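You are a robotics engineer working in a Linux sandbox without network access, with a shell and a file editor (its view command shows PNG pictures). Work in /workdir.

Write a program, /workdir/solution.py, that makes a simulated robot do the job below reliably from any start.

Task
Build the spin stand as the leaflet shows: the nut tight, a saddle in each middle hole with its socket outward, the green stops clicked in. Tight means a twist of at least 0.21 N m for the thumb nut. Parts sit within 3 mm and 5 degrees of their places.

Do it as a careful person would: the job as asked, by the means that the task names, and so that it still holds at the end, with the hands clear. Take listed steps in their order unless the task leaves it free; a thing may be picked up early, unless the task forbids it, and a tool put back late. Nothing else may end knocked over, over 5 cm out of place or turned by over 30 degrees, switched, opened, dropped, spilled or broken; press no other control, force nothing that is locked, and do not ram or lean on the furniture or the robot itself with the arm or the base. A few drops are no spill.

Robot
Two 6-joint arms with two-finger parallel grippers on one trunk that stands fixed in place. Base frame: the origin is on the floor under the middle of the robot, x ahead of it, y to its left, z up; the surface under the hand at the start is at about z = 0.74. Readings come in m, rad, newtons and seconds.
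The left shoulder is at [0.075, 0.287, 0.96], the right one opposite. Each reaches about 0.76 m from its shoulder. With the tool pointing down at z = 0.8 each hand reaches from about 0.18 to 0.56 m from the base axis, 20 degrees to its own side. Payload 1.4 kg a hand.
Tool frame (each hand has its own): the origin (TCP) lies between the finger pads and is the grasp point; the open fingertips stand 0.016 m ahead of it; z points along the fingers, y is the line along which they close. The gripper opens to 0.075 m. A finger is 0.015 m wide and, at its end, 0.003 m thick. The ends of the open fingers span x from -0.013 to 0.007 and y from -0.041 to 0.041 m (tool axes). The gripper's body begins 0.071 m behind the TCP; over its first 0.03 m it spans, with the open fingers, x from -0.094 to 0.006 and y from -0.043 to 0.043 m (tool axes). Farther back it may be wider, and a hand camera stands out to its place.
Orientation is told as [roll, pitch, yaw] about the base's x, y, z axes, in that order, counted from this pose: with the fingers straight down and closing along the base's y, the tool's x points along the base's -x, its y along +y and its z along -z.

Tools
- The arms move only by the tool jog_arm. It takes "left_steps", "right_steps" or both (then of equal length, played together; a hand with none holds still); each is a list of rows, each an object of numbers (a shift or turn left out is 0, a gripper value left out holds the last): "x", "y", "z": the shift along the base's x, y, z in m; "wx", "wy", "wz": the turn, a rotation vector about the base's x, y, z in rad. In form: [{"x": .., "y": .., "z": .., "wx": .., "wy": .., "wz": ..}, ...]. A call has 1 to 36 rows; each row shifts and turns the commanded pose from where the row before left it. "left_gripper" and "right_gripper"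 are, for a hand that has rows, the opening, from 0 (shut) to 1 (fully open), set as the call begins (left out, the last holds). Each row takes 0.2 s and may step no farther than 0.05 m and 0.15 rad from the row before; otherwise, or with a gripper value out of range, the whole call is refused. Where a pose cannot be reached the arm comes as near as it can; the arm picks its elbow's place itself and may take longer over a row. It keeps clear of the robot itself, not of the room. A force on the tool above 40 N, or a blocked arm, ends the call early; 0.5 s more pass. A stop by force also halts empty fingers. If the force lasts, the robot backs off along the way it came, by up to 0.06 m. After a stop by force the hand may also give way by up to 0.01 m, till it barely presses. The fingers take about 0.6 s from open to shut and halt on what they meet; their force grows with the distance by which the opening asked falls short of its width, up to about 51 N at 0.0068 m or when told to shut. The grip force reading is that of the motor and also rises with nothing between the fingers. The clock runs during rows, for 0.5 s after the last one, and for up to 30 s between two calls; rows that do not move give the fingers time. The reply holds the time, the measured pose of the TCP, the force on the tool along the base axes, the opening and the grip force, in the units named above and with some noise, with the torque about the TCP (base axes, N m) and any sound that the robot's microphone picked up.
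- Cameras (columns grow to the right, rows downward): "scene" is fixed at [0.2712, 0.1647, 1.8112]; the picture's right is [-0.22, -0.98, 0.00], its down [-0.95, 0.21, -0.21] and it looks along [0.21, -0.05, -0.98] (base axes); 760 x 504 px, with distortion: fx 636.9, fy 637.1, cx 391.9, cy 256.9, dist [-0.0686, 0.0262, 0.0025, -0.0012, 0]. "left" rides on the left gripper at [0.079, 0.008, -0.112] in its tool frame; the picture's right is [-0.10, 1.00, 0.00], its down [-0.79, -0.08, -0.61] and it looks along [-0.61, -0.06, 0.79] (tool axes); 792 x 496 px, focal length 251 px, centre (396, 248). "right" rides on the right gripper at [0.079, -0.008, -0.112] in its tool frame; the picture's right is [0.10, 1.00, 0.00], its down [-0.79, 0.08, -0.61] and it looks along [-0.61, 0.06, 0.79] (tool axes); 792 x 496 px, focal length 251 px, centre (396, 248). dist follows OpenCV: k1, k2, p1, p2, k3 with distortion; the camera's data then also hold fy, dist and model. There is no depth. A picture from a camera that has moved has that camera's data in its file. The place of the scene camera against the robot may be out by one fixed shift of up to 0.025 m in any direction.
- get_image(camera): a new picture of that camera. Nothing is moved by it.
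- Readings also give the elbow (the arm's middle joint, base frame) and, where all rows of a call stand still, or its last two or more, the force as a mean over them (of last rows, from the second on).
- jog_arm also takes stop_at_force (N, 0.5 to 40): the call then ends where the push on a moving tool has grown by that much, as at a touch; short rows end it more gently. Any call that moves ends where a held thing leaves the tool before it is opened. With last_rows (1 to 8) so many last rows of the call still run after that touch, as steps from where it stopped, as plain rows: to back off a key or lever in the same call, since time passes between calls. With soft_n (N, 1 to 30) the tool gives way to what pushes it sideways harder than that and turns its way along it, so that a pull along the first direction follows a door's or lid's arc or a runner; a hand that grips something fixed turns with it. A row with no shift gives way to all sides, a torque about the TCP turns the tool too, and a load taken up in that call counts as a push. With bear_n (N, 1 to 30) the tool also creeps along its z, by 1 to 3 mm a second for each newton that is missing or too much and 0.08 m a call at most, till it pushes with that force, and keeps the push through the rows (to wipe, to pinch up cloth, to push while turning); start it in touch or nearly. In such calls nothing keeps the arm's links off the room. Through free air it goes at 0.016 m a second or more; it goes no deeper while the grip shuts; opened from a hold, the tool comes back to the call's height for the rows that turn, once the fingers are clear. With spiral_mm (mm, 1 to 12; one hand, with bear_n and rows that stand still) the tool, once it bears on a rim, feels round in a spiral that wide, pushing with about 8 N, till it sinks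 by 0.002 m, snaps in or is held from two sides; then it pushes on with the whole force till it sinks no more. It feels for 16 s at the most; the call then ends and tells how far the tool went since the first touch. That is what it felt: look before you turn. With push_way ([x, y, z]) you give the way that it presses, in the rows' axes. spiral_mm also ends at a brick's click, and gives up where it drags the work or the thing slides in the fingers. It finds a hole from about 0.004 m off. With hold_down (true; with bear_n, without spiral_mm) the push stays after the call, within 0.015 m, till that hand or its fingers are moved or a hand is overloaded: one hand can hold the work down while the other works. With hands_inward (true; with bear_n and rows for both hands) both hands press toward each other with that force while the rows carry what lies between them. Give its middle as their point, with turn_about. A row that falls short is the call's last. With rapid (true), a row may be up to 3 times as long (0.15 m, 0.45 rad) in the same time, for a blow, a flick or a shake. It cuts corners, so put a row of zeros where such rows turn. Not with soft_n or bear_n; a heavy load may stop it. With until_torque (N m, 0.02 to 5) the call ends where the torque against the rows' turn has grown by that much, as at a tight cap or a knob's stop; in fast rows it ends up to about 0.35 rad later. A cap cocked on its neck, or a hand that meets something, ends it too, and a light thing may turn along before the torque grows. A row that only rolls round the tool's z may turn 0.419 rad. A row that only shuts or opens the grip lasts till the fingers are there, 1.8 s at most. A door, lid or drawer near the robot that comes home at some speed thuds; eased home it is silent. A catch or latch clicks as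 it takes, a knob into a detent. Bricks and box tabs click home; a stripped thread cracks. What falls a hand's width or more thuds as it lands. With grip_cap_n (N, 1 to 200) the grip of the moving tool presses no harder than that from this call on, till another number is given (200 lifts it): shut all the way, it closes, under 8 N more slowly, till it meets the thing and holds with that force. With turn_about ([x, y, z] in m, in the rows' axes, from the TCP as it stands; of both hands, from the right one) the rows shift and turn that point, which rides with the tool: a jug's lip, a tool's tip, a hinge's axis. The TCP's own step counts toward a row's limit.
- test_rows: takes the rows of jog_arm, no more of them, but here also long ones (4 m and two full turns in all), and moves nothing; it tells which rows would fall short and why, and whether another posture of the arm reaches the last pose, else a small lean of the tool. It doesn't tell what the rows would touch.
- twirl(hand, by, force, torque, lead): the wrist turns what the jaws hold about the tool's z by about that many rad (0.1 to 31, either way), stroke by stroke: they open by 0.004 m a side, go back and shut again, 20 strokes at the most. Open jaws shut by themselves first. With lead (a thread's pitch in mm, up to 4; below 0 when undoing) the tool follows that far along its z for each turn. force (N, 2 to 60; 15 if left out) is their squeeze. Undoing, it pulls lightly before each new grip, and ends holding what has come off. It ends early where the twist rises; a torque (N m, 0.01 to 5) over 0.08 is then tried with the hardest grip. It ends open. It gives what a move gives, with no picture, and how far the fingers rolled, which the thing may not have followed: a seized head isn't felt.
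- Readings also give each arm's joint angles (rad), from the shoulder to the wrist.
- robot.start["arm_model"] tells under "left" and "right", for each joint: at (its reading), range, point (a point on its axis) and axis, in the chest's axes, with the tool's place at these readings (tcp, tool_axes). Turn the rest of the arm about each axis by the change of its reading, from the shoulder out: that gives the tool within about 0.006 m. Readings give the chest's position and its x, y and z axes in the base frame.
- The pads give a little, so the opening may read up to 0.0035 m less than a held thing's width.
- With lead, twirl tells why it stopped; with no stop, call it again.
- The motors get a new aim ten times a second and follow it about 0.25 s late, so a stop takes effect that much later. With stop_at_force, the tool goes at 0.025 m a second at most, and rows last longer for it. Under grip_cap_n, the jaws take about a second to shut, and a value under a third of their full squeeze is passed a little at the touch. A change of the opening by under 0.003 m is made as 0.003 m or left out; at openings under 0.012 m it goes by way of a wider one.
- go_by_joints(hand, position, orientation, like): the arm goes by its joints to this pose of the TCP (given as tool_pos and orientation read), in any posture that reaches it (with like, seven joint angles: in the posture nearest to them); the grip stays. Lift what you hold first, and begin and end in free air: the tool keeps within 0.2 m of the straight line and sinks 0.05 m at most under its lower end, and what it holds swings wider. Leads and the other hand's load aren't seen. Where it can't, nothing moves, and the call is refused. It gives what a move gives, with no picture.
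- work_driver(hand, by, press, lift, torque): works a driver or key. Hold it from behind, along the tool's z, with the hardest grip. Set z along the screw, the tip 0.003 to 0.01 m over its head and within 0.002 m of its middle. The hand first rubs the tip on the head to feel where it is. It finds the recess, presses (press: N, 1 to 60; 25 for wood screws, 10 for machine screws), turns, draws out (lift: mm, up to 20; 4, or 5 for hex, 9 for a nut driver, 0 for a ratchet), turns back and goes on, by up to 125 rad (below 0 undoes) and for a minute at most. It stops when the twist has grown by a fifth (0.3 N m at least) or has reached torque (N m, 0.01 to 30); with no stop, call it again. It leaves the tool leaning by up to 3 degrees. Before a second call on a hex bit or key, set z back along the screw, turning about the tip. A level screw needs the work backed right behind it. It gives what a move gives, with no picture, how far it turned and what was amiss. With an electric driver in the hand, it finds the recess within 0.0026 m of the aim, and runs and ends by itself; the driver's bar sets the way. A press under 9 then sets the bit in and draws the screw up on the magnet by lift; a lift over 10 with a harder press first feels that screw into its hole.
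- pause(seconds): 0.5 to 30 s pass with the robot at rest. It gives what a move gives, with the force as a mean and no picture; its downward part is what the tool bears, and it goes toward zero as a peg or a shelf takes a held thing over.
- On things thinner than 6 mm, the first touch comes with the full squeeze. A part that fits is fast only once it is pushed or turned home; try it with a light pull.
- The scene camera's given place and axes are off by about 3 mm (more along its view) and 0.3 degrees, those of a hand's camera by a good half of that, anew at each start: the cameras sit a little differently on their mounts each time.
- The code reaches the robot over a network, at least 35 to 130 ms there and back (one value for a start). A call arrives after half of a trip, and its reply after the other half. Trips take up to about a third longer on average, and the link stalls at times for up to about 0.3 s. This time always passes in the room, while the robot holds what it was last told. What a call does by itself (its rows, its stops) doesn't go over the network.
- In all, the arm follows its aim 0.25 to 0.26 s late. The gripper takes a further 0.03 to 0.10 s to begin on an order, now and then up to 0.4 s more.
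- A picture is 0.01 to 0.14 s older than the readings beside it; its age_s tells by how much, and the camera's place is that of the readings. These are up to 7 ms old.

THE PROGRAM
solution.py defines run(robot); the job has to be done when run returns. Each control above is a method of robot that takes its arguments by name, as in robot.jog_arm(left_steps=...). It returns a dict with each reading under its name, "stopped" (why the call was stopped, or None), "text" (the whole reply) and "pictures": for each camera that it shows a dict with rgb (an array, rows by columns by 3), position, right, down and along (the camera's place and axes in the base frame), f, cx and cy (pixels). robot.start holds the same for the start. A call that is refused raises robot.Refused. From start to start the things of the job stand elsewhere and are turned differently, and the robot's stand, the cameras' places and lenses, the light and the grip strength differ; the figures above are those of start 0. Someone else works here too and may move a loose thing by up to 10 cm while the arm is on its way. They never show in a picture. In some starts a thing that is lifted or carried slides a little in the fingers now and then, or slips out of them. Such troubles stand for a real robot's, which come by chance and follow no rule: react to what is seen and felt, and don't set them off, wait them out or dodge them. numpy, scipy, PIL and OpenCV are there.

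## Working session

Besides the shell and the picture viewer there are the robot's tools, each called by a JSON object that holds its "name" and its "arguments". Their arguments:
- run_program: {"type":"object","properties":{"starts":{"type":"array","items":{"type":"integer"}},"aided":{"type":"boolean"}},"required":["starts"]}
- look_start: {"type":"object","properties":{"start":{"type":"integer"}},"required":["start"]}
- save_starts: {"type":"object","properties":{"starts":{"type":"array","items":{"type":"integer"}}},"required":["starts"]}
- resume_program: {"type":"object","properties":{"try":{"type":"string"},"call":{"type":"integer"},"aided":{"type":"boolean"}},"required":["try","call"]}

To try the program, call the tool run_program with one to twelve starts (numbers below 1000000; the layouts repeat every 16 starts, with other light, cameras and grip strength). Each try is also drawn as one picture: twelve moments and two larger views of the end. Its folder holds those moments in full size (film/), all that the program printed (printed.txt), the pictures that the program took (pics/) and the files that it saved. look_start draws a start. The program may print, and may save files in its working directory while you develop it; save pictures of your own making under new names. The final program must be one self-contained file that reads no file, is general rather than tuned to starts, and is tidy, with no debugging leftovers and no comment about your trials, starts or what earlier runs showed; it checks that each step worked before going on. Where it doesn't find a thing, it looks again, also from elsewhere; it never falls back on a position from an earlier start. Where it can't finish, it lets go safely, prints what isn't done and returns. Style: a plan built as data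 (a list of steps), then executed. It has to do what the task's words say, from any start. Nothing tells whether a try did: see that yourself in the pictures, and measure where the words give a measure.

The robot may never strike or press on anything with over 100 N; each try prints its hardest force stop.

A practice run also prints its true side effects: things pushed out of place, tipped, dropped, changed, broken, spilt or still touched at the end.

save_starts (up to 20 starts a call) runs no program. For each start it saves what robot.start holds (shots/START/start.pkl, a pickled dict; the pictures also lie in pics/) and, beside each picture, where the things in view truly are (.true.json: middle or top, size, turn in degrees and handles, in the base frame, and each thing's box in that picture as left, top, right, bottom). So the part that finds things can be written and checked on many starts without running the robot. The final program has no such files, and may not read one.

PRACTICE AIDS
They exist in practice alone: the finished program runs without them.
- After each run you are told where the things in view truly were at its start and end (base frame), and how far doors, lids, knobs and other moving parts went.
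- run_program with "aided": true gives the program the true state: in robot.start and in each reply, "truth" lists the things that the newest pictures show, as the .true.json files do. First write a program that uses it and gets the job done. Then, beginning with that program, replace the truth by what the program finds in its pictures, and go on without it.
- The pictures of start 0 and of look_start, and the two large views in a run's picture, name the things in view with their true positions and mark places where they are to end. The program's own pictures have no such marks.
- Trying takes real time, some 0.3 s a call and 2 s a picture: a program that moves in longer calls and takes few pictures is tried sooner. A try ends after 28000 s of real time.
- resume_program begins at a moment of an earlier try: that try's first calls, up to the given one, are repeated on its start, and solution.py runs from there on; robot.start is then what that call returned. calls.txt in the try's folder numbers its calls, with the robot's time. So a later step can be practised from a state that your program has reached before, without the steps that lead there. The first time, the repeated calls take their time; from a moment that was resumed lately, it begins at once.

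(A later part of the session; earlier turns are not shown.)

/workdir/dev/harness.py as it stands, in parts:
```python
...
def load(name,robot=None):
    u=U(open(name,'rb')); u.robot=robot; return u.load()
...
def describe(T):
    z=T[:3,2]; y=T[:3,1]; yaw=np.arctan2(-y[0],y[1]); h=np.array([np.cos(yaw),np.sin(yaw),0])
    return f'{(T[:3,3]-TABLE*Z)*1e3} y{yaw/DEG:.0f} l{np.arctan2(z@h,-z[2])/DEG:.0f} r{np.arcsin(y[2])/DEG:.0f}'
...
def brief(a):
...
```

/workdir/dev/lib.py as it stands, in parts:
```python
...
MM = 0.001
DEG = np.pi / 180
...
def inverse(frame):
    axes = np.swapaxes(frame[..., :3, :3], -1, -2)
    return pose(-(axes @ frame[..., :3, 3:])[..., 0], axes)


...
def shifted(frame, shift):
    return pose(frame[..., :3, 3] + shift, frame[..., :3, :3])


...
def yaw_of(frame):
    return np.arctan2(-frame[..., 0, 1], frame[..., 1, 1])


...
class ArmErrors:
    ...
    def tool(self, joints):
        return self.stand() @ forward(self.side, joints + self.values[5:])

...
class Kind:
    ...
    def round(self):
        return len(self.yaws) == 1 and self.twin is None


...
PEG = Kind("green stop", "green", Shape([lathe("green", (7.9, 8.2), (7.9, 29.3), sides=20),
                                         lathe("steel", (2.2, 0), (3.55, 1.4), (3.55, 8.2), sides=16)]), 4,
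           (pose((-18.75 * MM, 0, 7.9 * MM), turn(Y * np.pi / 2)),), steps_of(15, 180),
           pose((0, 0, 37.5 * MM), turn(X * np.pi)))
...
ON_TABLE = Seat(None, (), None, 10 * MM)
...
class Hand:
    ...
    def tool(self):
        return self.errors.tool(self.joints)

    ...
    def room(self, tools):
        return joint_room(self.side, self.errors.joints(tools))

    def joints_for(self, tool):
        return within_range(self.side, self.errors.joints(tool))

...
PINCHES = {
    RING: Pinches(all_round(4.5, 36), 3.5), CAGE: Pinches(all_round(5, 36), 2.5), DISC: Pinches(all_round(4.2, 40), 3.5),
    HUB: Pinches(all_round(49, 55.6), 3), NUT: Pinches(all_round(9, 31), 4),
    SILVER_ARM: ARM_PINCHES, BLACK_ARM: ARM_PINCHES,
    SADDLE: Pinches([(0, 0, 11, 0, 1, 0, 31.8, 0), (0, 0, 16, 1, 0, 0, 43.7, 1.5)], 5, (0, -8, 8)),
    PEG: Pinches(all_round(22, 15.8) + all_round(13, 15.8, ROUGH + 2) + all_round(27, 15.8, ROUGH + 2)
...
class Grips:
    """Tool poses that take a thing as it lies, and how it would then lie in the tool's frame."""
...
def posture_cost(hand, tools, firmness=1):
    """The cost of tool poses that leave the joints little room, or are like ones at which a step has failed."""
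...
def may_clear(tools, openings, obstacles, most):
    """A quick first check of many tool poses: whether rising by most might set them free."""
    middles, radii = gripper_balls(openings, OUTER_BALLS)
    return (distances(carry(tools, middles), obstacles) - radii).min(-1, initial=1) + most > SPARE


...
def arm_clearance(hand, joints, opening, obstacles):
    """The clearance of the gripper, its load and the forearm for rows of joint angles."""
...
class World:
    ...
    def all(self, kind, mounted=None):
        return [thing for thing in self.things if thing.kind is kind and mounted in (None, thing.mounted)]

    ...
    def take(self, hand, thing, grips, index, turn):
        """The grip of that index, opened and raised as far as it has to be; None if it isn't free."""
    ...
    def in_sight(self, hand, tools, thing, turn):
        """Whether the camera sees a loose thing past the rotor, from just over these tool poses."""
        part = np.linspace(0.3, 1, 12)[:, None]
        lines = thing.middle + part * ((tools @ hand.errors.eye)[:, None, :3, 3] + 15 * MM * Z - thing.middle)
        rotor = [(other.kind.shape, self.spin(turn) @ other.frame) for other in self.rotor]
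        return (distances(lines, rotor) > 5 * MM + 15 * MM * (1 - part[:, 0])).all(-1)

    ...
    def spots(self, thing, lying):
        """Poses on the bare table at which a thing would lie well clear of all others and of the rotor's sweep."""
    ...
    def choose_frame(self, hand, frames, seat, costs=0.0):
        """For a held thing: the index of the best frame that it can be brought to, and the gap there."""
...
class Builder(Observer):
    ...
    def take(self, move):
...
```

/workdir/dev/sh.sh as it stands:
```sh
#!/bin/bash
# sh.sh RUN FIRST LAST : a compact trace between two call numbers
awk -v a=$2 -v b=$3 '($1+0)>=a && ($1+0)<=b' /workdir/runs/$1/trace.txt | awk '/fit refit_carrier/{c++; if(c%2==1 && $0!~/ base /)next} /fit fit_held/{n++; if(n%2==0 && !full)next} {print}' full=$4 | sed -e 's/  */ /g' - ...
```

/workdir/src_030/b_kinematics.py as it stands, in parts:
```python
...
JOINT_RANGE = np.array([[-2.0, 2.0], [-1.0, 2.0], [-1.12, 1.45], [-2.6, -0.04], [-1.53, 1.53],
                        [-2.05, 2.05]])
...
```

```bash
cd /workdir && dev/sh.sh 030_start59 650 722 | grep -v "sink\|travel.follow\|^ *[0-9]* go \|step [3-9]\|step 1[01]" | awk '/survey/{s=1} /review_stand/{s=0} !(s&&/ lk /)' | cut -c1-140 | head -120
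```

```text
 650 lk 13/20 sd0.65 tool [410.4 -174.8 126.7] y70 l41 r-1
 650 C black arm q0.71 n83 d[-0.6 -1.7 -0.1]mm [0.1 -0.0 -0.0]deg
 652 lk 14/21 sd0.57 tool [408.9 -180.2 123.0] y69 l40 r-0
 652 C black arm q0.55 n78 d[-0.5 -1.2 -0.1]mm [0.1 -0.0 0.1]deg
 652 -> [408.6 -181.4 121.8] y68 l40 r0
 653 glide r rows6 trail[-0.3 -0.4 -0.4] F[0.3 -0.5 1.6] open36.2
 654 turn_rotor.set_opening r rows1 trail[1.5 -0.0 -0.5] F[-3.7 -0.3 0.7] open24.1
 655 turn_rotor.follow r rows26 trail[2.5 0.2 -1.3] F[-0.8 -4.4 0.3] open24.1
 656 turn_rotor.set_opening r rows1 trail[2.8 -1.4 -1.7] F[0.5 -0.1 -0.3] open36.2
 657 glide r rows5 trail[2.3 0.1 -3.6] F[1.3 0.1 -3.1] open36.2
 658 lk 38/49 sd0.40 tool [320.6 -68.9 129.7] y8 l40 r0
 658 C black arm q0.65 n80 d[-0.7 -1.5 -0.1]mm [0.0 -0.1 -0.0]deg
 658 take [right green stop@[459 -464 8] [445.4 -487.9 15.4] y60 l44 r0 open30 turn0 c1.2]
 658 reach [right green stop@[459 -464 8] [445.4 -487.9 15.4] y60 l44 r0 open30 turn0 c1.2]
 660 align right . [1.0 0.0 9.5] 2
 661 lk 34/60 sd0.50 tool [443.6 -493.4 95.8] y59 l43 r0
 661 L green stop q0.77 n67 d[-1.1 3.1 0.1]mm [-0.0 0.0 1.7]deg
 661 L green stop q0.54 n88 d[-0.2 2.5 0.1]mm [-0.0 0.0 1.7]deg
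 663 lk 22/37 sd0.42 tool [454.6 -481.7 37.9] y63 l46 r-2
 663 L green stop q0.90 n65 d[-0.3 0.1 0.0]mm [-0.0 0.0 0.3]deg
 663 L green stop q0.60 n99 d[-0.1 -0.0 0.0]mm [-0.0 0.0 0.4]deg
 665 lk 21/36 sd0.42 tool [443.3 -482.0 34.2] y62 l44 r0
 665 L green stop q0.92 n62 d[-0.0 -0.4 0.0]mm [0.0 -0.0 -0.3]deg
 665 L green stop q0.59 n94 d[-0.1 -0.3 0.0]mm [0.0 -0.0 -0.2]deg
 667 lk 21/34 sd0.40 tool [444.4 -484.8 33.8] y62 l44 r0
 667 L green stop q0.89 n61 d[0.2 -0.0 0.0]mm [0.0 -0.0 -0.1]deg
 667 L green stop q0.59 n93 d[0.1 -0.0 0.0]mm [0.0 -0.0 -0.1]deg
 667 -> [444.7 -485.5 34.0] y62 l44 r-0
 668 glide r rows7 trail[-0.5 -0.4 0.4] F[0.1 -0.1 2.6] open30.2
 669 take.set_opening r rows1 trail[0.8 -0.7 0.4] F[1.9 -2.1 3.9] open14.2
 669 find_grip right [-14.8 0.0 -715.2] y180 l-46 r-0
 670 lk 19/31 sd0.42 tool [445.4 -486.8 16.0] y61 l44 r-0
 670 H green stop q0.79 n39 d[1.7 1.3 0.4]mm [0.0 -0.0 0.3]deg
 670 -> [-16.8 0.1 -713.2] y-180 l-46 r0
 671 glide r rows4 trail[-0.9 -0.5 -5.4] F[-0.1 -0.7 -2.0] open14.2
 671 -> right
 671 set_down right green stop saddle@[475 -147 94] [13.0 0.0 -729.5] y170 l180 r0 0 0
 673 align right . [-16.8 0.1 26.8] 3
 674 lk 25/30 sd0.59 tool [472.7 -168.9 153.7] y-91 l-46 r-1
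 674 H green stop q0.78 n39 d[0.2 -0.7 0.1]mm [-1.3 0.1 0.0]deg
 674 C saddle q0.02 n61 d[0.0 0.0 0.0]mm [-0.0 -0.0 -0.0]deg
 674 TROUBLE the saddle is not where it was
 674 === state t1 at call 674 cpu 93
 674 === step 0 freeing the hands
 674 free_hands
 674 put_down right arr(3357, 4, 4) arr(3357,)
 675 lk 26/30 sd0.55 tool [472.9 -168.9 153.8] y-92 l-46 r-1
 675 H green stop q0.83 n39 d[0.3 -0.7 0.2]mm [-1.3 -0.1 -0.0]deg
 676 align right . [1.0 0.0 9.5] 1
 677 lk 14/22 sd0.46 tool [589.9 -440.0 48.0] y-20 l42 r2
 679 lk 12/17 sd0.43 tool [589.0 -446.6 29.8] y-19 l44 r-1
 681 lk 11/15 sd0.41 tool [587.5 -445.2 24.2] y-20 l44 r-0
 681 -> [588.7 -445.9 25.4] y-20 l44 r-0
 682 glide r rows5 trail[0.1 -0.4 1.3] F[-8.2 2.5 7.7] open14.2
 682 let_go right
 683 let_go.set_opening r rows1 trail[0.6 -0.9 1.3] F[-2.1 0.8 3.1] open23.2
 684 glide r rows5 trail[3.2 -0.8 -2.8] F[2.3 -0.8 -4.3] open23.2
 685 === step 1 looking over the table
 685 survey
 686 tour left [-50.0 50.0 40.0]
 697 -> .
 697 tour right [-50.0 50.0 40.0]
 708 -> .
 708 review_stand .
 708 search base 1 base@[460 -49 0] q0.48
 708 search base 1 base@[460 -49 0] q0.47
 708 offset_of . saddle@[442 49 95] .
 708 -> [-0.1 0.8 0.4]mm [-1.2 -0.2 0.3]deg
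 708 offset_of . saddle@[559 -31 94] .
 708 -> [0.3 0.1 1.3]mm [-0.1 -0.9 -0.1]deg
 708 offset_of . saddle@[479 -148 94] .
 708 -> [1000.0 1000.0 1000.0]mm [57.3 57.3 57.3]deg
 708 offset_of . saddle@[362 -68 95] .
 708 -> [-1.3 -0.2 3.9]mm [-0.4 0.3 -1.2]deg
 708 offset_of . green stop@[571 -28 105] .
 708 -> [0.1 0.0 1.8]mm [0.8 -0.9 1.2]deg
 708 offset_of . green stop@[349 -70 105] .
 708 -> [-0.8 -0.2 1.3]mm [-0.5 -0.2 1.4]deg
 708 offset_of . green stop@[439 62 105] .
 708 -> [-0.1 0.7 0.9]mm [0.5 0.0 -0.4]deg
 708 search leaflet 1 leaflet@[701 -68 0] q0.50
 708 search saddle 2 saddle@[361 -64 96] q0.67 saddle@[569 -131 0] q0.54
 708 search green stop 1 green stop@[616 -456 8] q0.79
 708 === state survey1 at call 708 cpu 104
 708 === step 2 making room for the rotor
 708 make_room
 708 tighten
 708 === step 12 the saddles
 708 mount saddle
 708 fetch saddle
 708 take [right saddle@[569 -131 0] [569.0 -133.5 25.2] y89 l24 r0 open58 turn0 c3.6]
 708 reach [right saddle@[569 -131 0] [569.0 -133.5 25.2] y89 l24 r0 open58 turn0 c3.6]
 709 align right . [1.0 0.0 9.5] 2
 710 L saddle q0.51 n125 d[-0.4 -0.3 0.1]mm [0.0 0.0 0.1]deg
 710 L saddle q0.48 n122 d[-0.2 -0.3 0.1]mm [0.0 -0.0 0.1]deg
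 712 L saddle q0.45 n137 d[0.7 0.5 0.3]mm [0.0 -0.0 -0.4]deg
 712 L saddle q0.42 n138 d[-1.2 0.5 0.3]mm [0.0 -0.0 -0.4]deg
 714 L saddle q0.45 n134 d[-0.8 -1.1 0.1]mm [0.0 -0.0 0.1]deg
 714 L saddle q0.43 n133 d[-0.6 -1.1 0.1]mm [0.0 -0.0 0.1]deg
 716 L saddle q0.44 n133 d[0.5 -0.4 0.1]mm [0.0 -0.0 0.1]deg
 716 L saddle q0.43 n133 d[0.6 -0.4 0.1]mm [0.0 -0.0 -0.1]deg
 718 L saddle q0.43 n136 d[-0.1 -0.2 0.1]mm [0.0 -0.0 -0.1]deg
 718 L saddle q0.40 n133 d[-0.5 -0.1 0.1]mm [0.0 -0.0 0.0]deg
 718 -> [568.9 -134.6 37.4] y88 l24 r0
 719 glide r rows5 trail[-1.6 -0.7 1.3] F[3.6 0.0 3.0] open58.0
 720 glide r rows1 trail[2.7 -1.0 1.5] F[-9.2 -2.5 1.2] open58.0
 721 take.set_opening r rows1 trail[2.0 -0.8 0.7] F[-6.3 -1.4 1.9] open29.6
 722 take.set_opening r rows1 trail[2.0 -0.9 0.2] F[-3.9 -0.6 1.5] open57.7
 722 TROUBLE the fingers missed the saddle
 722 === state t2 at call 722 cpu 105
 722 === step 0 freeing the hands
 722 free_hands
```

```bash
cd /workdir && grep -E "turn_rotor |set_down|state m|check_seated|plug_in|heard" runs/030_start59/trace.txt | awk '$1>420 && $1<680' | sed 's/  */ /g' | cut -c1-130; dev/sh.sh 030_start59 636 650 | cut -c1-130 | grep -v sink; cd dev; cat ovs.py | head -40
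```

```text
 421 check_seated right saddle@[365 -14 95] 0.0045 black arm@[461 -44 94]
 422 === state m9 at call 422 cpu 60
 435 set_down left saddle silver arm@[461 -44 94] [-100.0 0.0 -739.5] y180 l180 r0 0 0
 448 check_seated left saddle@[488 52 95] 0.0045 silver arm@[462 -45 94]
 449 === state m10 at call 449 cpu 64
 449 turn_rotor -1.047
 475 set_down left saddle silver arm@[462 -45 94] [ 100.0 0.0 -739.5] y-0 l180 r0 0 0
 489 check_seated left saddle@[365 -71 94] 0.0045 silver arm@[461 -44 94]
 490 === state m11 at call 490 cpu 68
 490 turn_rotor 2.618
 517 set_down left saddle black arm@[462 -44 94] [-100.0 0.0 -739.5] y180 l180 r0 0 0
 530 check_seated left saddle@[493 51 94] 0.0045 black arm@[462 -45 94]
 531 === state m12 at call 531 cpu 72
 542 set_down right green stop saddle@[ 432 -140 95] [ 13.0 0.0 -729.5] y-160 l180 r0 0 0
 551 plug_in right [ 428.1 -160.5 146.2] y-88 l-46 r-0 green stop saddle@[ 432 -140 95]
 555 click.press r rows6 trail[ 3.0 15.6 25.6] F[-2.0 0.3 11.8] Tz-0.03 open14.2 heard=snap
 559 check_seated right green stop@[ 428 -152 105] 0.009 saddle@[ 432 -140 95]
 560 === state m13 at call 560 cpu 76
 572 set_down right green stop saddle@[368 -13 95] [ 13.0 0.0 -729.5] y-40 l180 r0 0 0
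 583 plug_in right [357.8 -21.3 149.3] y-55 l-42 r-1 green stop saddle@[366 -18 95]
 588 click.press r rows6 trail[-11.8 19.8 32.0] F[ 0.6 1.6 16.9] Tz0.02 open14.2 heard=snap
 592 check_seated right green stop@[354 -15 105] 0.009 saddle@[366 -18 95]
 593 === state m14 at call 593 cpu 80
 606 set_down left green stop saddle@[488 53 94] [ 13.0 0.0 -729.5] y-40 l180 r0 0 0
 615 plug_in left [490.4 59.7 147.6] y-147 l-38 r0 green stop saddle@[491 51 94]
 619 click.press l rows6 trail[21.3 3.5 26.9] F[-0.3 0.3 13.7] Tz0.02 open14.2 heard=snap
 623 check_seated left green stop@[495 63 105] 0.009 saddle@[491 51 94]
 624 === state m15 at call 624 cpu 85
 637 travel.follow r rows28 trail[-1.5 -1.4 -1.3] F[-0.5 0.6 2.0] Tz0.01 open14.2 heard=thud
 645 turn_rotor -1.047
 671 set_down right green stop saddle@[ 475 -147 94] [ 13.0 0.0 -729.5] y170 l180 r0 0 0
 636 lk 5/7 sd0.57 tool [575.9 -113.7 37.0] y-63 l-21 r20
 636 H green stop q0.69 n65 d[-0.1 0.5 0.5]mm [0.7 -0.1 0.2]deg
 636 go right [441.9 -488.1 50.5] y-119 l-24 r17 0.0142
 637 travel.follow r rows28 trail[-1.5 -1.4 -1.3] F[-0.5 0.6 2.0] open14.2 heard=thud
 637 align right . [1.0 0.0 9.5] 1
 638 lk 21/53 sd0.51 tool [439.7 -489.3 49.6] y-119 l-23 r16
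 640 lk 18/44 sd0.48 tool [445.5 -487.2 35.3] y-119 l-26 r18
 642 lk 19/46 sd0.45 tool [441.1 -486.6 30.7] y-119 l-25 r17
 642 -> [441.9 -488.0 30.5] y-119 l-24 r17
 643 glide r rows5 trail[-1.2 1.3 1.3] F[-1.6 0.9 5.8] open14.2
 643 let_go right
 644 let_go.set_opening r rows1 trail[-0.2 1.3 1.0] F[-3.6 2.1 5.3] open23.2
 645 glide r rows5 trail[1.3 -0.3 -2.5] F[3.5 -2.7 -3.0] open23.2
 645 turn_rotor -1.047
 645 reach [right black arm@[462 -45 94] [419.4 -181.8 109.6] y73 l40 r0 open36 turn0 c2.9]
 645 go right [419.4 -181.9 149.6] y73 l40 r0 0.036
 646 travel.follow r rows5 trail[2.1 -2.4 -3.9] F[0.8 -0.1 -1.8] open23.2
 647 travel.follow r rows27 trail[-4.0 -4.1 -2.9] F[0.2 -0.2 1.3] open36.2
 647 align right . [1.0 0.0 9.5] 1
 648 lk 14/20 sd0.66 tool [415.5 -186.9 147.0] y71 l39 r1
 648 C black arm q0.73 n97 d[-1.1 -2.7 -0.2]mm [0.1 -0.0 -0.1]deg
 650 lk 13/20 sd0.65 tool [410.4 -174.8 126.7] y70 l41 r-1
 650 C black arm q0.71 n83 d[-0.6 -1.7 -0.1]mm [0.1 -0.0 -0.0]deg
"""ovs.py PREFIX start:call[:nth|:f|:c] ... : overlays from several runs"""
from ov import *
import ov
pre=sys.argv[1]; args=sys.argv[2:]; cols=3; size=380
if '-c' in args: i=args.index('-c'); cols=int(args[i+1]); del args[i:i+2]
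if '-s' in args: i=args.index('-s'); size=int(args[i+1]); del args[i:i+2]
C={}; ims=[]
for a in args:
    s,c,*k=a.split(':'); run=f'{pre}_start{s}'; c=int(c)
    if run not in C: C[run]=views(run)
    V,N,F=C[run]
    if c not in N:
        im=picture(run,V[c])['rgb'][...,::-1]
        im=cv2.resize(im[30:330,200:560] if k==['c'] else im,(size,int(size*(300/360 if k==['c'] else 504/760))),interpolation=cv2.INTER_CUBIC)
    else:
        v=getview(run,V,N,c)
        if k==['f']: im=cv2.resize(v.rgb[::-1,::-1,::-1],None,fx=size/792,fy=size/792,interpolation=cv2.INTER_AREA)
        elif k==['c']: im=cv2.resize((255*(v.rgb[::-1,::-1,::-1][90:330,276:516]/255.)**0.7).astype(np.uint8),(size,size),interpolation=cv2.INTER_CUBIC)
        else:
            f=F[c][int(k[0]) if k else -1]; S=KINDS[f['kind']].shape
            oth=[(KINDS[n].shape,fr) for n,fr,m in N[c]['things'] if not(n==f['kind'] and np.linalg.norm(fr[:3,3]-f['start'][:3,3])<0.012)]
            im=overlay(v,[(S,f['frame'])],size=size,pad=14,others=[(v.gripper,v.tool)]+oth,gam=0.7)
    im=np.ascontiguousarray(im); cv2.putText(im,a,(3,14),0,0.5,(0,255,255),1); ims.append(im)
mont(ims,'/workdir/tmp/o.png',cols)
```

```bash
cd /workdir && grep -n "def way_up" -A6 src/*.py; dev/sh.sh 030_start59 624 637 | cut -c1-150 | grep -v "sink\| L "; cd dev; python3 ovs.py 030 59:634:f 59:636:f 59:710:c 59:716:c -s 560 -c 2
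```

```text
src/b_kinematics.py:94:def way_up(tool):
src/b_kinematics.py-95-    """The steepest way up along the fingers' faces."""
src/b_kinematics.py-96-    return unit(Z - tool[2, 1] * tool[:3, 1])
src/b_kinematics.py-97-
src/b_kinematics.py-98-
src/b_kinematics.py-99-def read_tool(reply, side):
src/b_kinematics.py-100-    axes = Rotation.from_euler("xyz", reply[side + "_orientation"]).as_matrix() @ TOOL_DOWN
 624 lk 35/48 sd0.41 tool [491.8 59.6 158.2] y-147 l-38 r-0
 624 C saddle q0.83 n50 d[-1.0 0.1 0.1]mm [0.0 -0.0 0.0]deg
 624 offset_of . green stop@[496 63 105] .
 624 fit fit_mounted green stop q0.59 n33 d[-0.4 -0.3 -0.6]mm [0.2 -0.4 -0.1]deg
 624 fit fit_mounted green stop q0.47 n43 d[-0.6 -0.1 -1.1]mm [0.6 -0.3 0.2]deg
 624 -> [-0.1 -0.4 -0.6]mm [0.2 -0.4 -0.3]deg
 624 === state m15 at call 624 cpu 85
 624 mount green stop
 624 fetch green stop
 624 lay_aside [right green stop@[569 -86 8] [574.0 -112.2 18.2] y-62 l-21 r20 open30 turn0 c5.4]
 624 take [right green stop@[569 -86 8] [574.0 -112.2 18.2] y-62 l-21 r20 open30 turn0 c5.4]
 624 reach [right green stop@[569 -86 8] [574.0 -112.2 18.2] y-62 l-21 r20 open30 turn0 c5.4]
 624 go right [549.9 -125.0 93.3] y-62 l-21 r20 0.0298
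 625 travel.follow l rows26 trail[-0.7 0.8 -3.2] F[3.5 2.6 0.3] open33.3
 626 travel.follow r rows16 trail[-6.3 -5.3 1.7] F[-0.8 -0.1 2.2] open30.2
 626 align right . [1.0 0.0 9.5] 2
 627 lk 13/15 sd0.53 tool [542.2 -131.3 94.4] y-60 l-20 r19
 629 lk 7/7 sd0.54 tool [569.0 -109.8 41.8] y-62 l-22 r21
 631 lk 5/5 sd0.55 tool [567.2 -115.0 35.9] y-62 l-21 r20
 631 -> [567.8 -115.9 37.9] y-62 l-21 r20
 632 glide r rows7 trail[-1.5 -0.3 4.0] F[-4.6 -1.3 4.7] open30.2
 633 take.set_opening r rows1 trail[0.5 -0.3 2.9] F[-8.3 -0.9 4.0] open14.2
 633 find_grip right [21.0 -0.7 -721.1] y7 l-70 r19
 634 lk 0/3 sd0.95 tool [574.3 -112.8 21.1] y-63 l-21 r20
 634 H green stop q0.41 n70 d[-1.0 2.4 0.0]mm [0.0 0.0 0.7]deg
 634 -> [22.0 -0.1 -716.1] y8 l-66 r15
 635 glide r rows4 trail[1.8 -0.9 -4.9] F[8.2 0.8 -2.2] open14.2
 635 put_down right arr(382, 4, 4) arr(382,)
 636 lk 5/7 sd0.57 tool [575.9 -113.7 37.0] y-63 l-21 r20
 636 H green stop q0.68 n68 d[-1.0 0.4 2.5]mm [2.8 0.9 1.3]deg
 636 go right [441.9 -488.1 50.5] y-119 l-24 r17 0.0142
 637 travel.follow r rows28 trail[-1.5 -1.4 -1.3] F[-0.5 0.6 2.0] open14.2 heard=thud
 637 align right . [1.0 0.0 9.5] 1
```

View /workdir/tmp/o.png

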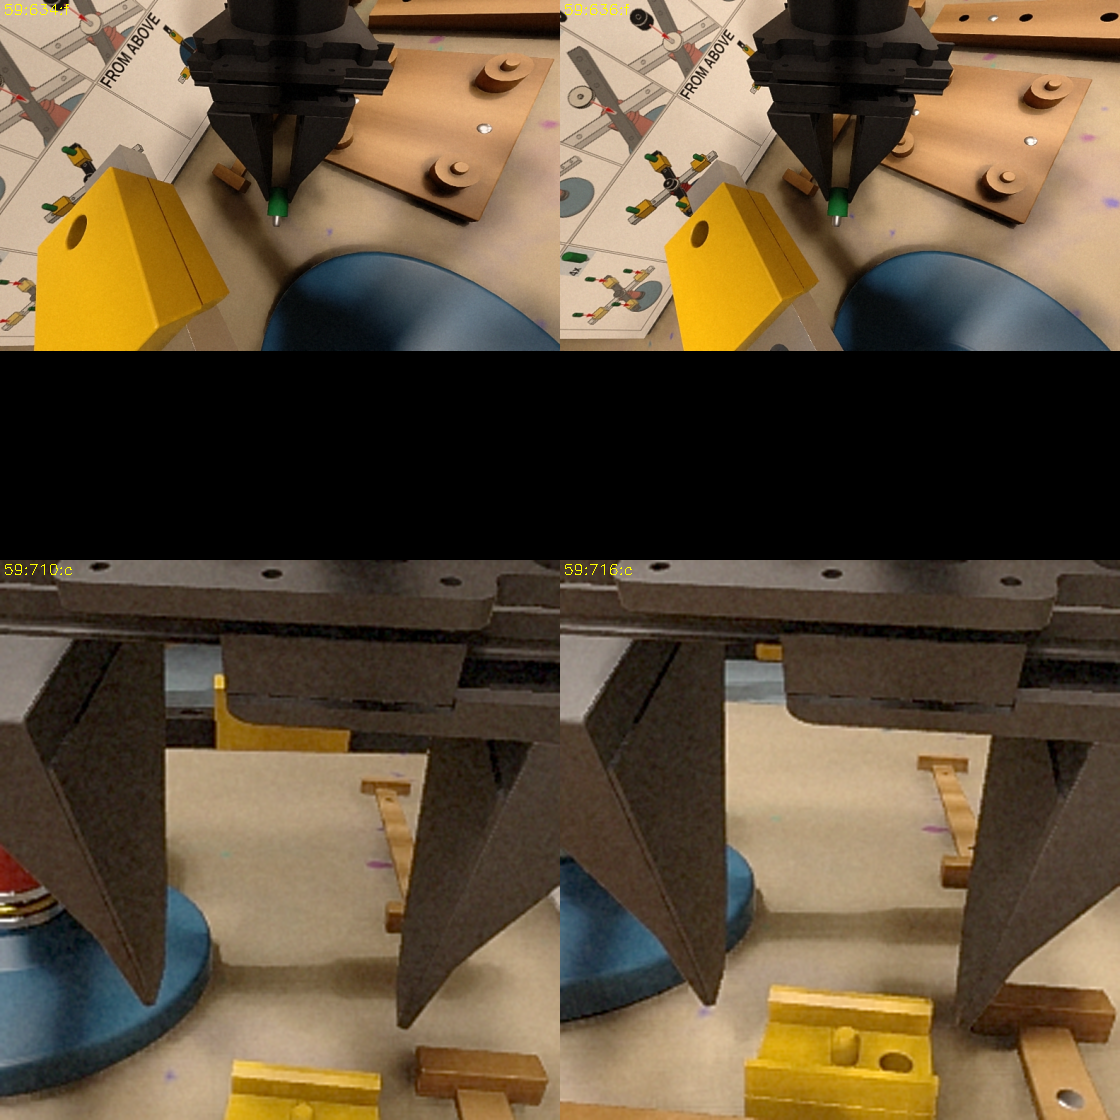

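```bash
cd /workdir && cat > tmp/a.py <<'EOF'
import sys; sys.path.insert(0,'/workdir/dev')
from harness import *
B=load('/workdir/runs/030_start52/state_t1.pkl'); W=B.world; hand=B.hands[0]
for t in W.things: print(brief(t),end=' ')
sp,c=W.spots(hand.load,hand.load.kind.poses[-1]); i,gap=W.choose_frame(hand,sp,ON_TABLE,c); tool=shifted(sp[i],.03*Z)@inverse(hand.held)
print('\n',describe(hand.aimed),'->',describe(tool),hand.aim.round(2)*100, JOINT_RANGE.T*100)
obstacles,start=W.obstacles(hand),hand.aimed
for extra in (0, 0.02, 0.045, 0.07, 0.1, 0.13, 0.17, 0.22):
    level = min(start[2, 3], tool[2, 3]) + extra
    up, down = (hand.joints_for(shifted(end, np.outer(np.linspace(0, max(level - end[2, 3], 0), 5), Z))) for end in (start, tool))
    across = np.linspace(up[-1], down[-1], 12)
    print(extra,hand.room(shifted(start,(level-start[2,3])*Z)).round(2)*100,arm_clearance(hand,across,hand.opening,obstacles)*1e3, up[-1]*100,down[-1]*100)
B=load('/workdir/runs/030_start61/state_t4.pkl'); W=B.world
for t in W.things: print(brief(t),end=' ')
t=W.all(PEG,False)[0]; print('\n',t.middle*1e3,yaw_of(t.frame)/DEG)
for h in W.hands:
  g=Grips(t,PINCHES[PEG],True); prices=g.cost+posture_cost(h,g.tools); us=np.argsort(prices)[:np.isfinite(prices).sum()]
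  still=W.obstacles(h,t,*W.rotor); us2=us[may_clear(g.tools[us],g.width[us]+6*MM,still,g.give[us])]
  for tn in (0,.5,-.5,1):
    ok=[i for i in us2 if W.take(h,t,g,i,tn)]
    print(h.side,tn,len(us),len(us2),W.in_sight(h,g.tools[us2],t,tn).sum(),len(ok),[describe(g.tools[i]) for i in ok[:2]])
EOF
python3 tmp/a.py | cut -c1-700; sed -n 1,60p src/b_kinematics.py
```

```text
base@[460 105   0] jig@[461 105   0] leaflet@[676 230   4] red hub@[460 105  44] silver arm@[460 105  94] black arm@[631 -63  13] saddle@[558 413   0] saddle@[317 219   0] saddle@[543 326   0] saddle@[420 366   0] green stop@[ 414 -243    8] green stop@[305  95   8] green stop@[ 554 -249    8] green stop@[ 333 -258    8] clamp disc@[556 -90  19] bearing ring@[460 105  30] bearing ring@[460 105  40] ball cage@[460 105  34] thumb nut@[355 -80   0] 
 [627.2 -38.2  50.0] y90 l-30 r-20 -> [359.2 398.8  46.0] y-99 l-30 r-21 [-40.0 134.0 -93.0 -95.0 -33.0 196.0] [[-200.0 -100.0 -112.0 -260.0 -153.0 -205.0]
 [ 200.0  200.0  145.0   -4.0  153.0  205.0]]
0 7.000000000000001 [  20.1  -18.2  -66.5 -103.6 -124.3 -125.9 -109.4  -79.1  -42.2   -7.6    3.8   22.7] [-39.7 134.3 -92.7 -94.9 -33.1 195.7] [  -6.5   65.3   47.0  -83.7   52.8 -169.0]
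0.02 6.0 [  21.5   -2.2  -48.3  -84.5 -104.4 -105.4  -88.5  -58.0  -21.0    7.1   21.3   34.8] [-39.7 131.8 -94.1 -91.0 -33.1 195.7] [  -6.5   59.4   46.3  -77.1   52.8 -169.0]
0.045 4.0 [ 21.9  11.0 -21.5 -57.2 -76.6 -77.4 -60.4 -30.1  -1.0  30.4  46.1  48.8] [-39.7 129.1 -98.7 -83.8 -33.1 195.7] [  -6.5   52.7   44.5  -68.6   52.8 -169.0]
0.07 0.0 [ 22.7  29.5  -3.3 -29.7 -48.7 -49.2 -32.1  -2.9   2.7  34.9  61.9  72.8] [ -39.7  127.8 -106.0  -75.1  -33.2  195.6] [  -6.4   46.6   41.8  -59.8   52.8 -169.0]
0.1 -12.0 [ 27.0  27.9  13.4  -3.5 -16.3 -16.7   0.3  19.9  22.7  47.0  67.9  84.2] [ -39.6  121.8 -106.0  -69.7  -33.2  195.6] [  -6.4   40.2   37.3  -48.9   52.8 -169.0]
0.13 -14.000000000000002 [ 27.0  27.2  32.1  12.5 -11.2  -2.6  22.7  39.7  47.1  59.6  78.1  88.6] [ -39.6  116.2 -106.0  -64.1  -33.2  195.6] [  -6.4   34.9   31.4  -37.8   52.8 -169.0]
0.17 -19.0 [ 27.0  31.2  31.0  31.4  -2.6  21.7  49.4  67.8  79.9  78.1  87.6 110.2] [ -39.6  109.0 -106.0  -56.9  -33.2  195.5] [  -6.4   29.8   21.5  -22.7   52.8 -169.0]
0.22 -26.0 [ 27.0  40.1  47.8  16.6  14.3  49.3  73.5  95.0 109.9 114.4  87.8  30.0] [ -39.5  100.5 -106.0  -48.4  -33.2  195.5] [  -6.4   24.7    7.5   -6.0   52.8 -169.1]
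base@[466 160   0] jig@[467 158   0] red hub@[466 159  44] silver arm@[466 159  94] black arm@[466 159  94] saddle@[369 183  95] saddle@[564 136  94] saddle@[490 257  95] saddle@[443  62  94] clamp disc@[466 159 104] bearing ring@[466 159  30] bearing ring@[466 159  40] ball cage@[466 159  34] thumb nut@[466 159 108] green stop@[440  49 105] green stop@[356 186 105] green stop@[493 269 105] leaflet@[739 209   1] green stop@[690  17   7] 
 [696.6   3.7 747.4] -64.79388448423734
left 0 2 0 0 0 []
left 0.5 2 0 0 0 []
left -0.5 2 0 0 0 []
left 1 2 0 0 0 []
right 0 37 0 0 0 []
right 0.5 37 0 0 0 []
right -0.5 37 0 0 0 []
right 1 37 0 0 0 []
# ---------------------------------------------------------------- the arms' links
# Joint angles are counted from the pose with the upper arm upright, the forearm ahead and the
# tool straight down, about the axes below, alike for both arms.

JOINT_AXES = np.array([Z, Y, Y, Y, X, Z])
LINKS = np.array([[0.02, 0, 0], [0, 0, 0.264], [0.245, 0, 0.06], [0, 0, -0.074], [0, 0, 0],
                  [-0.044, 0, -0.1663]])
JOINT_RANGE = np.array([[-2.0, 2.0], [-1.0, 2.0], [-1.12, 1.45], [-2.6, -0.04], [-1.53, 1.53],
                        [-2.05, 2.05]])
ROOM_WEIGHTS = np.array([1, 1, 0.45, 1.5, 1, 1])
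STRAIGHT = np.arctan2(LINKS[2, 0], LINKS[2, 2])
CAMERA_ON_WRIST = np.array([-0.13, 0, -0.045])
SHOULDER = {"left": np.array([0.06, 0.3, 0.96]), "right": np.array([0.06, -0.3, 0.96])}
TOOL_DOWN = np.diag([-1.0, 1, -1])


def link_frames(side, joints):
    """The places and the axes of the six joints, and the tool's pose."""
    joints = np.asarray(joints)
    place = np.broadcast_to(SHOULDER[side], joints.shape[:-1] + (3,))
    axes, places, directions = np.eye(3), [], []
    for index, (axis, link) in enumerate(zip(JOINT_AXES, LINKS)):
        axes = axes @ turn(np.multiply.outer(joints[..., index], axis))
        places.append(place)
        directions.append(axes @ axis)
        place = place + axes @ link
    return np.stack(places, -2), np.stack(directions, -2), pose(place, axes @ TOOL_DOWN)


def forward(side, joints):
    return link_frames(side, joints)[2]


def jacobian(side, joints, point=None):
    """How the joints shift a point that rides on the tool, and turn the tool."""
    places, directions, tool = link_frames(side, joints)
    point = tool[:3, 3] if point is None else point
    return np.vstack([np.cross(directions, point - places).T, directions.T])


def solve_joints(side, tool):
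    """Joint angles for tool poses. A pose out of reach gives an elbow beyond its range."""
    axes = tool[..., :3, :3] @ TOOL_DOWN
    wrist = tool[..., :3, 3] - axes @ LINKS[5] - SHOULDER[side]
    swing = np.arctan2(wrist[..., 1], wrist[..., 0])
    cos, sin = np.cos(swing)[..., None], np.sin(swing)[..., None]
    ahead, aside = cos * axes[..., 0, :] + sin * axes[..., 1, :], cos * axes[..., 1, :] - sin * axes[..., 0, :]
    pitch = np.arctan2(ahead[..., 2], axes[..., 2, 2])
    roll = -np.arcsin(np.clip(aside[..., 2], -1, 1))
    spin = np.arctan2(aside[..., 0], aside[..., 1])
    out = length(wrist[..., :2]) - LINKS[0, 0] - LINKS[3, 2] * np.sin(pitch)
    up = wrist[..., 2] - LINKS[3, 2] * np.cos(pitch)
    upper, fore = length(LINKS[1]), length(LINKS[2])
    cosine = (out ** 2 + up ** 2 - upper ** 2 - fore ** 2) / (2 * upper * fore)
    bend = np.arccos(np.clip(cosine, -1, 1))
    lift = np.arctan2(out, up) - np.arctan2(fore * np.sin(bend), upper + fore * np.cos(bend))
    elbow = bend - STRAIGHT
    return np.stack([swing, lift, elbow - np.maximum(cosine - 1, 0), pitch - lift - elbow, roll, spin], -1)
```

```bash
cd /workdir && wc -l src/*.py && ls runs | tail -15 && cat src/a_geometry.py src/b_kinematics.py
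```

```text
   106 src/a_geometry.py
   103 src/b_kinematics.py
   144 src/c_views.py
   181 src/d_mapping.py
   125 src/e_shapes.py
   183 src/f_parts.py
    43 src/f_seats.py
   152 src/g_fitting.py
   126 src/g_search.py
   156 src/h_hand.py
   535 src/i_planning.py
   236 src/j_eyes.py
   368 src/k_builder.py
  2458 total
029_start39
029_start41
029_start44
029_start45
029_start46
030_start51
030_start52
030_start53
030_start55
030_start56
030_start58
030_start59
030_start61
030_start62
030_start63
"""Builds the spin stand of the leaflet with two soft arms and their hand cameras.

The arms' readings are some degrees off, so every hand picture is placed on a map of the
table's speckles. Parts are found by fitting models of their edges, also while they are held.
"""
import collections
import contextlib
import copy
import itertools
from dataclasses import dataclass, replace

import cv2
import numpy as np
from scipy.spatial import ConvexHull, cKDTree
from scipy.spatial.transform import Rotation

MM = 0.001
DEG = np.pi / 180
TABLE = 0.74
X, Y, Z = np.eye(3)


class Trouble(Exception):
    """A step did not work."""


class Surprise(Trouble):
    """A thing is in sight, but doesn't lie as a plan took it to."""


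# ---------------------------------------------------------------- poses (4 x 4 matrices)

def turn(vector):
    """Rotation matrices of rotation vectors."""
    return Rotation.from_rotvec(vector).as_matrix()


def turn_vector(matrix):
    return Rotation.from_matrix(matrix).as_rotvec()


def pose(place=(0, 0, 0), axes=np.eye(3)):
    place, axes = np.asarray(place, float), np.asarray(axes, float)
    result = np.zeros(np.broadcast_shapes(place.shape[:-1], axes.shape[:-2]) + (4, 4))
    result[..., :3, :3], result[..., :3, 3], result[..., 3, 3] = axes, place, 1
    return result


def flat_pose(place, yaw):
    return pose(place, turn(np.multiply.outer(yaw, Z)))


def inverse(frame):
    axes = np.swapaxes(frame[..., :3, :3], -1, -2)
    return pose(-(axes @ frame[..., :3, 3:])[..., 0], axes)


def carry(frame, points):
    """Points given in a frame, told in its parent's axes."""
    return np.asarray(points) @ np.swapaxes(frame[..., :3, :3], -1, -2) + (
        frame[:3, 3] if frame.ndim == 2 else frame[..., None, :3, 3])


def nudged(frame, step):
    """The frame shifted by step[:3] and turned about its origin by step[3:], in outer axes."""
    step = np.asarray(step, float)
    return pose(frame[..., :3, 3] + step[..., :3], turn(step[..., 3:]) @ frame[..., :3, :3])


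def shifted(frame, shift):
    return pose(frame[..., :3, 3] + shift, frame[..., :3, :3])


def step_between(start, end):
    """The step that nudges one frame onto another."""
    spin = turn_vector(end[..., :3, :3] @ np.swapaxes(start[..., :3, :3], -1, -2))
    return np.concatenate([end[..., :3, 3] - start[..., :3, 3], spin], -1)


def cross_matrix(vector):
    return np.cross(np.eye(3), np.asarray(vector)[..., None, :])


def length(vector):
    return np.linalg.norm(vector, axis=-1)


def unit(vector):
    return vector / np.maximum(length(vector), 1e-12)[..., None]


def wrap(angle, period=2 * np.pi):
    return (angle + period / 2) % period - period / 2


def yaw_of(frame):
    return np.arctan2(-frame[..., 0, 1], frame[..., 1, 1])


def spread(shift, spin, lever=(0, 0, 0), axes=np.eye(3)):
    """Covariance of a step from standard deviations along axes; it turns about the lever's end."""
    root = np.kron(np.eye(2), axes) * np.r_[np.broadcast_to(shift, 3), np.broadcast_to(spin, 3)]
    root[:3] += cross_matrix(lever) @ root[3:]
    return root @ root.T


# ---------------------------------------------------------------- the arms' links
# Joint angles are counted from the pose with the upper arm upright, the forearm ahead and the
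# tool straight down, about the axes below, alike for both arms.

JOINT_AXES = np.array([Z, Y, Y, Y, X, Z])
LINKS = np.array([[0.02, 0, 0], [0, 0, 0.264], [0.245, 0, 0.06], [0, 0, -0.074], [0, 0, 0],
                  [-0.044, 0, -0.1663]])
JOINT_RANGE = np.array([[-2.0, 2.0], [-1.0, 2.0], [-1.12, 1.45], [-2.6, -0.04], [-1.53, 1.53],
                        [-2.05, 2.05]])
ROOM_WEIGHTS = np.array([1, 1, 0.45, 1.5, 1, 1])
STRAIGHT = np.arctan2(LINKS[2, 0], LINKS[2, 2])
CAMERA_ON_WRIST = np.array([-0.13, 0, -0.045])
SHOULDER = {"left": np.array([0.06, 0.3, 0.96]), "right": np.array([0.06, -0.3, 0.96])}
TOOL_DOWN = np.diag([-1.0, 1, -1])


def link_frames(side, joints):
    """The places and the axes of the six joints, and the tool's pose."""
    joints = np.asarray(joints)
    place = np.broadcast_to(SHOULDER[side], joints.shape[:-1] + (3,))
    axes, places, directions = np.eye(3), [], []
    for index, (axis, link) in enumerate(zip(JOINT_AXES, LINKS)):
        axes = axes @ turn(np.multiply.outer(joints[..., index], axis))
        places.append(place)
        directions.append(axes @ axis)
        place = place + axes @ link
    return np.stack(places, -2), np.stack(directions, -2), pose(place, axes @ TOOL_DOWN)


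def forward(side, joints):
    return link_frames(side, joints)[2]


def jacobian(side, joints, point=None):
    """How the joints shift a point that rides on the tool, and turn the tool."""
    places, directions, tool = link_frames(side, joints)
    point = tool[:3, 3] if point is None else point
    return np.vstack([np.cross(directions, point - places).T, directions.T])


def solve_joints(side, tool):
    """Joint angles for tool poses. A pose out of reach gives an elbow beyond its range."""
    axes = tool[..., :3, :3] @ TOOL_DOWN
    wrist = tool[..., :3, 3] - axes @ LINKS[5] - SHOULDER[side]
    swing = np.arctan2(wrist[..., 1], wrist[..., 0])
    cos, sin = np.cos(swing)[..., None], np.sin(swing)[..., None]
    ahead, aside = cos * axes[..., 0, :] + sin * axes[..., 1, :], cos * axes[..., 1, :] - sin * axes[..., 0, :]
    pitch = np.arctan2(ahead[..., 2], axes[..., 2, 2])
    roll = -np.arcsin(np.clip(aside[..., 2], -1, 1))
    spin = np.arctan2(aside[..., 0], aside[..., 1])
    out = length(wrist[..., :2]) - LINKS[0, 0] - LINKS[3, 2] * np.sin(pitch)
    up = wrist[..., 2] - LINKS[3, 2] * np.cos(pitch)
    upper, fore = length(LINKS[1]), length(LINKS[2])
    cosine = (out ** 2 + up ** 2 - upper ** 2 - fore ** 2) / (2 * upper * fore)
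    bend = np.arccos(np.clip(cosine, -1, 1))
    lift = np.arctan2(out, up) - np.arctan2(fore * np.sin(bend), upper + fore * np.cos(bend))
    elbow = bend - STRAIGHT
    return np.stack([swing, lift, elbow - np.maximum(cosine - 1, 0), pitch - lift - elbow, roll, spin], -1)


def joint_room(side, joints):
    """How far the joints may turn till a range ends, or the camera nears the forearm, or the wrist the trunk."""
    swing, lift, elbow, pitch, roll, spin = np.moveaxis(joints, -1, 0)
    x, y = CAMERA_ON_WRIST[0] * np.cos(spin), CAMERA_ON_WRIST[0] * np.sin(spin)
    y, z = y * np.cos(roll) - CAMERA_ON_WRIST[2] * np.sin(roll), y * np.sin(roll) + CAMERA_ON_WRIST[2] * np.cos(roll)
    z = z + LINKS[3, 2]
    camera = np.stack([x * np.cos(pitch) + z * np.sin(pitch), y, z * np.cos(pitch) - x * np.sin(pitch)], -1)
    nearest = np.clip(camera @ LINKS[2] / (LINKS[2] @ LINKS[2]), -1, 0)[..., None] * LINKS[2]
    out = LINKS[0, 0] + length(LINKS[1]) * np.sin(lift) + length(LINKS[2]) * np.sin(lift + elbow + STRAIGHT)
    wrist = np.hypot(SHOULDER[side][0] + out * np.cos(swing), 0.7 * (SHOULDER[side][1] + out * np.sin(swing)))
    return np.min([(np.minimum(joints - JOINT_RANGE[:, 0], JOINT_RANGE[:, 1] - joints) * ROOM_WEIGHTS).min(-1) - 0.02,
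                   (length(camera - nearest) - 0.055) / 0.12, (wrist - 0.215) / 0.22], 0)


def within_range(side, joints):
    """Joint angles kept off their ends. The tool leans outward, about its TCP, where the wrist is at its end."""
    low, high = JOINT_RANGE[:, 0] + (0.02, 0.02, 0.06, 0.02, 0.02, 0.02), JOINT_RANGE[:, 1] - 0.02
    tool = forward(side, joints)
    for _ in range(4):
        excess = np.maximum(joints[..., 3:4] - high[3], 0)
        if excess.any():
            tool = pose(tool[..., :3, 3], turn(-0.8 * excess * link_frames(side, joints)[1][..., 3, :]) @ tool[..., :3, :3])
            joints = solve_joints(side, tool)
    lack = np.maximum(low[2] - np.maximum(joints[..., 2:3], -STRAIGHT), 0)
    return np.clip(joints - lack * (0, 0.49, 0, 0.51, 0, 0), low, high)


def tool_axes(yaw, lean=0.0, roll=0.0):
    """The tool heading along yaw, its fingers leaning that way by lean and sideways by roll."""
    return (turn(np.multiply.outer(yaw, Z)) @ turn(np.multiply.outer(roll, X))
            @ turn(np.multiply.outer(-lean, Y)) @ TOOL_DOWN)


def way_up(tool):
    """The steepest way up along the fingers' faces."""
    return unit(Z - tool[2, 1] * tool[:3, 1])


def read_tool(reply, side):
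    axes = Rotation.from_euler("xyz", reply[side + "_orientation"]).as_matrix() @ TOOL_DOWN
    return pose(reply[side + "_tool_pos"], axes)
```

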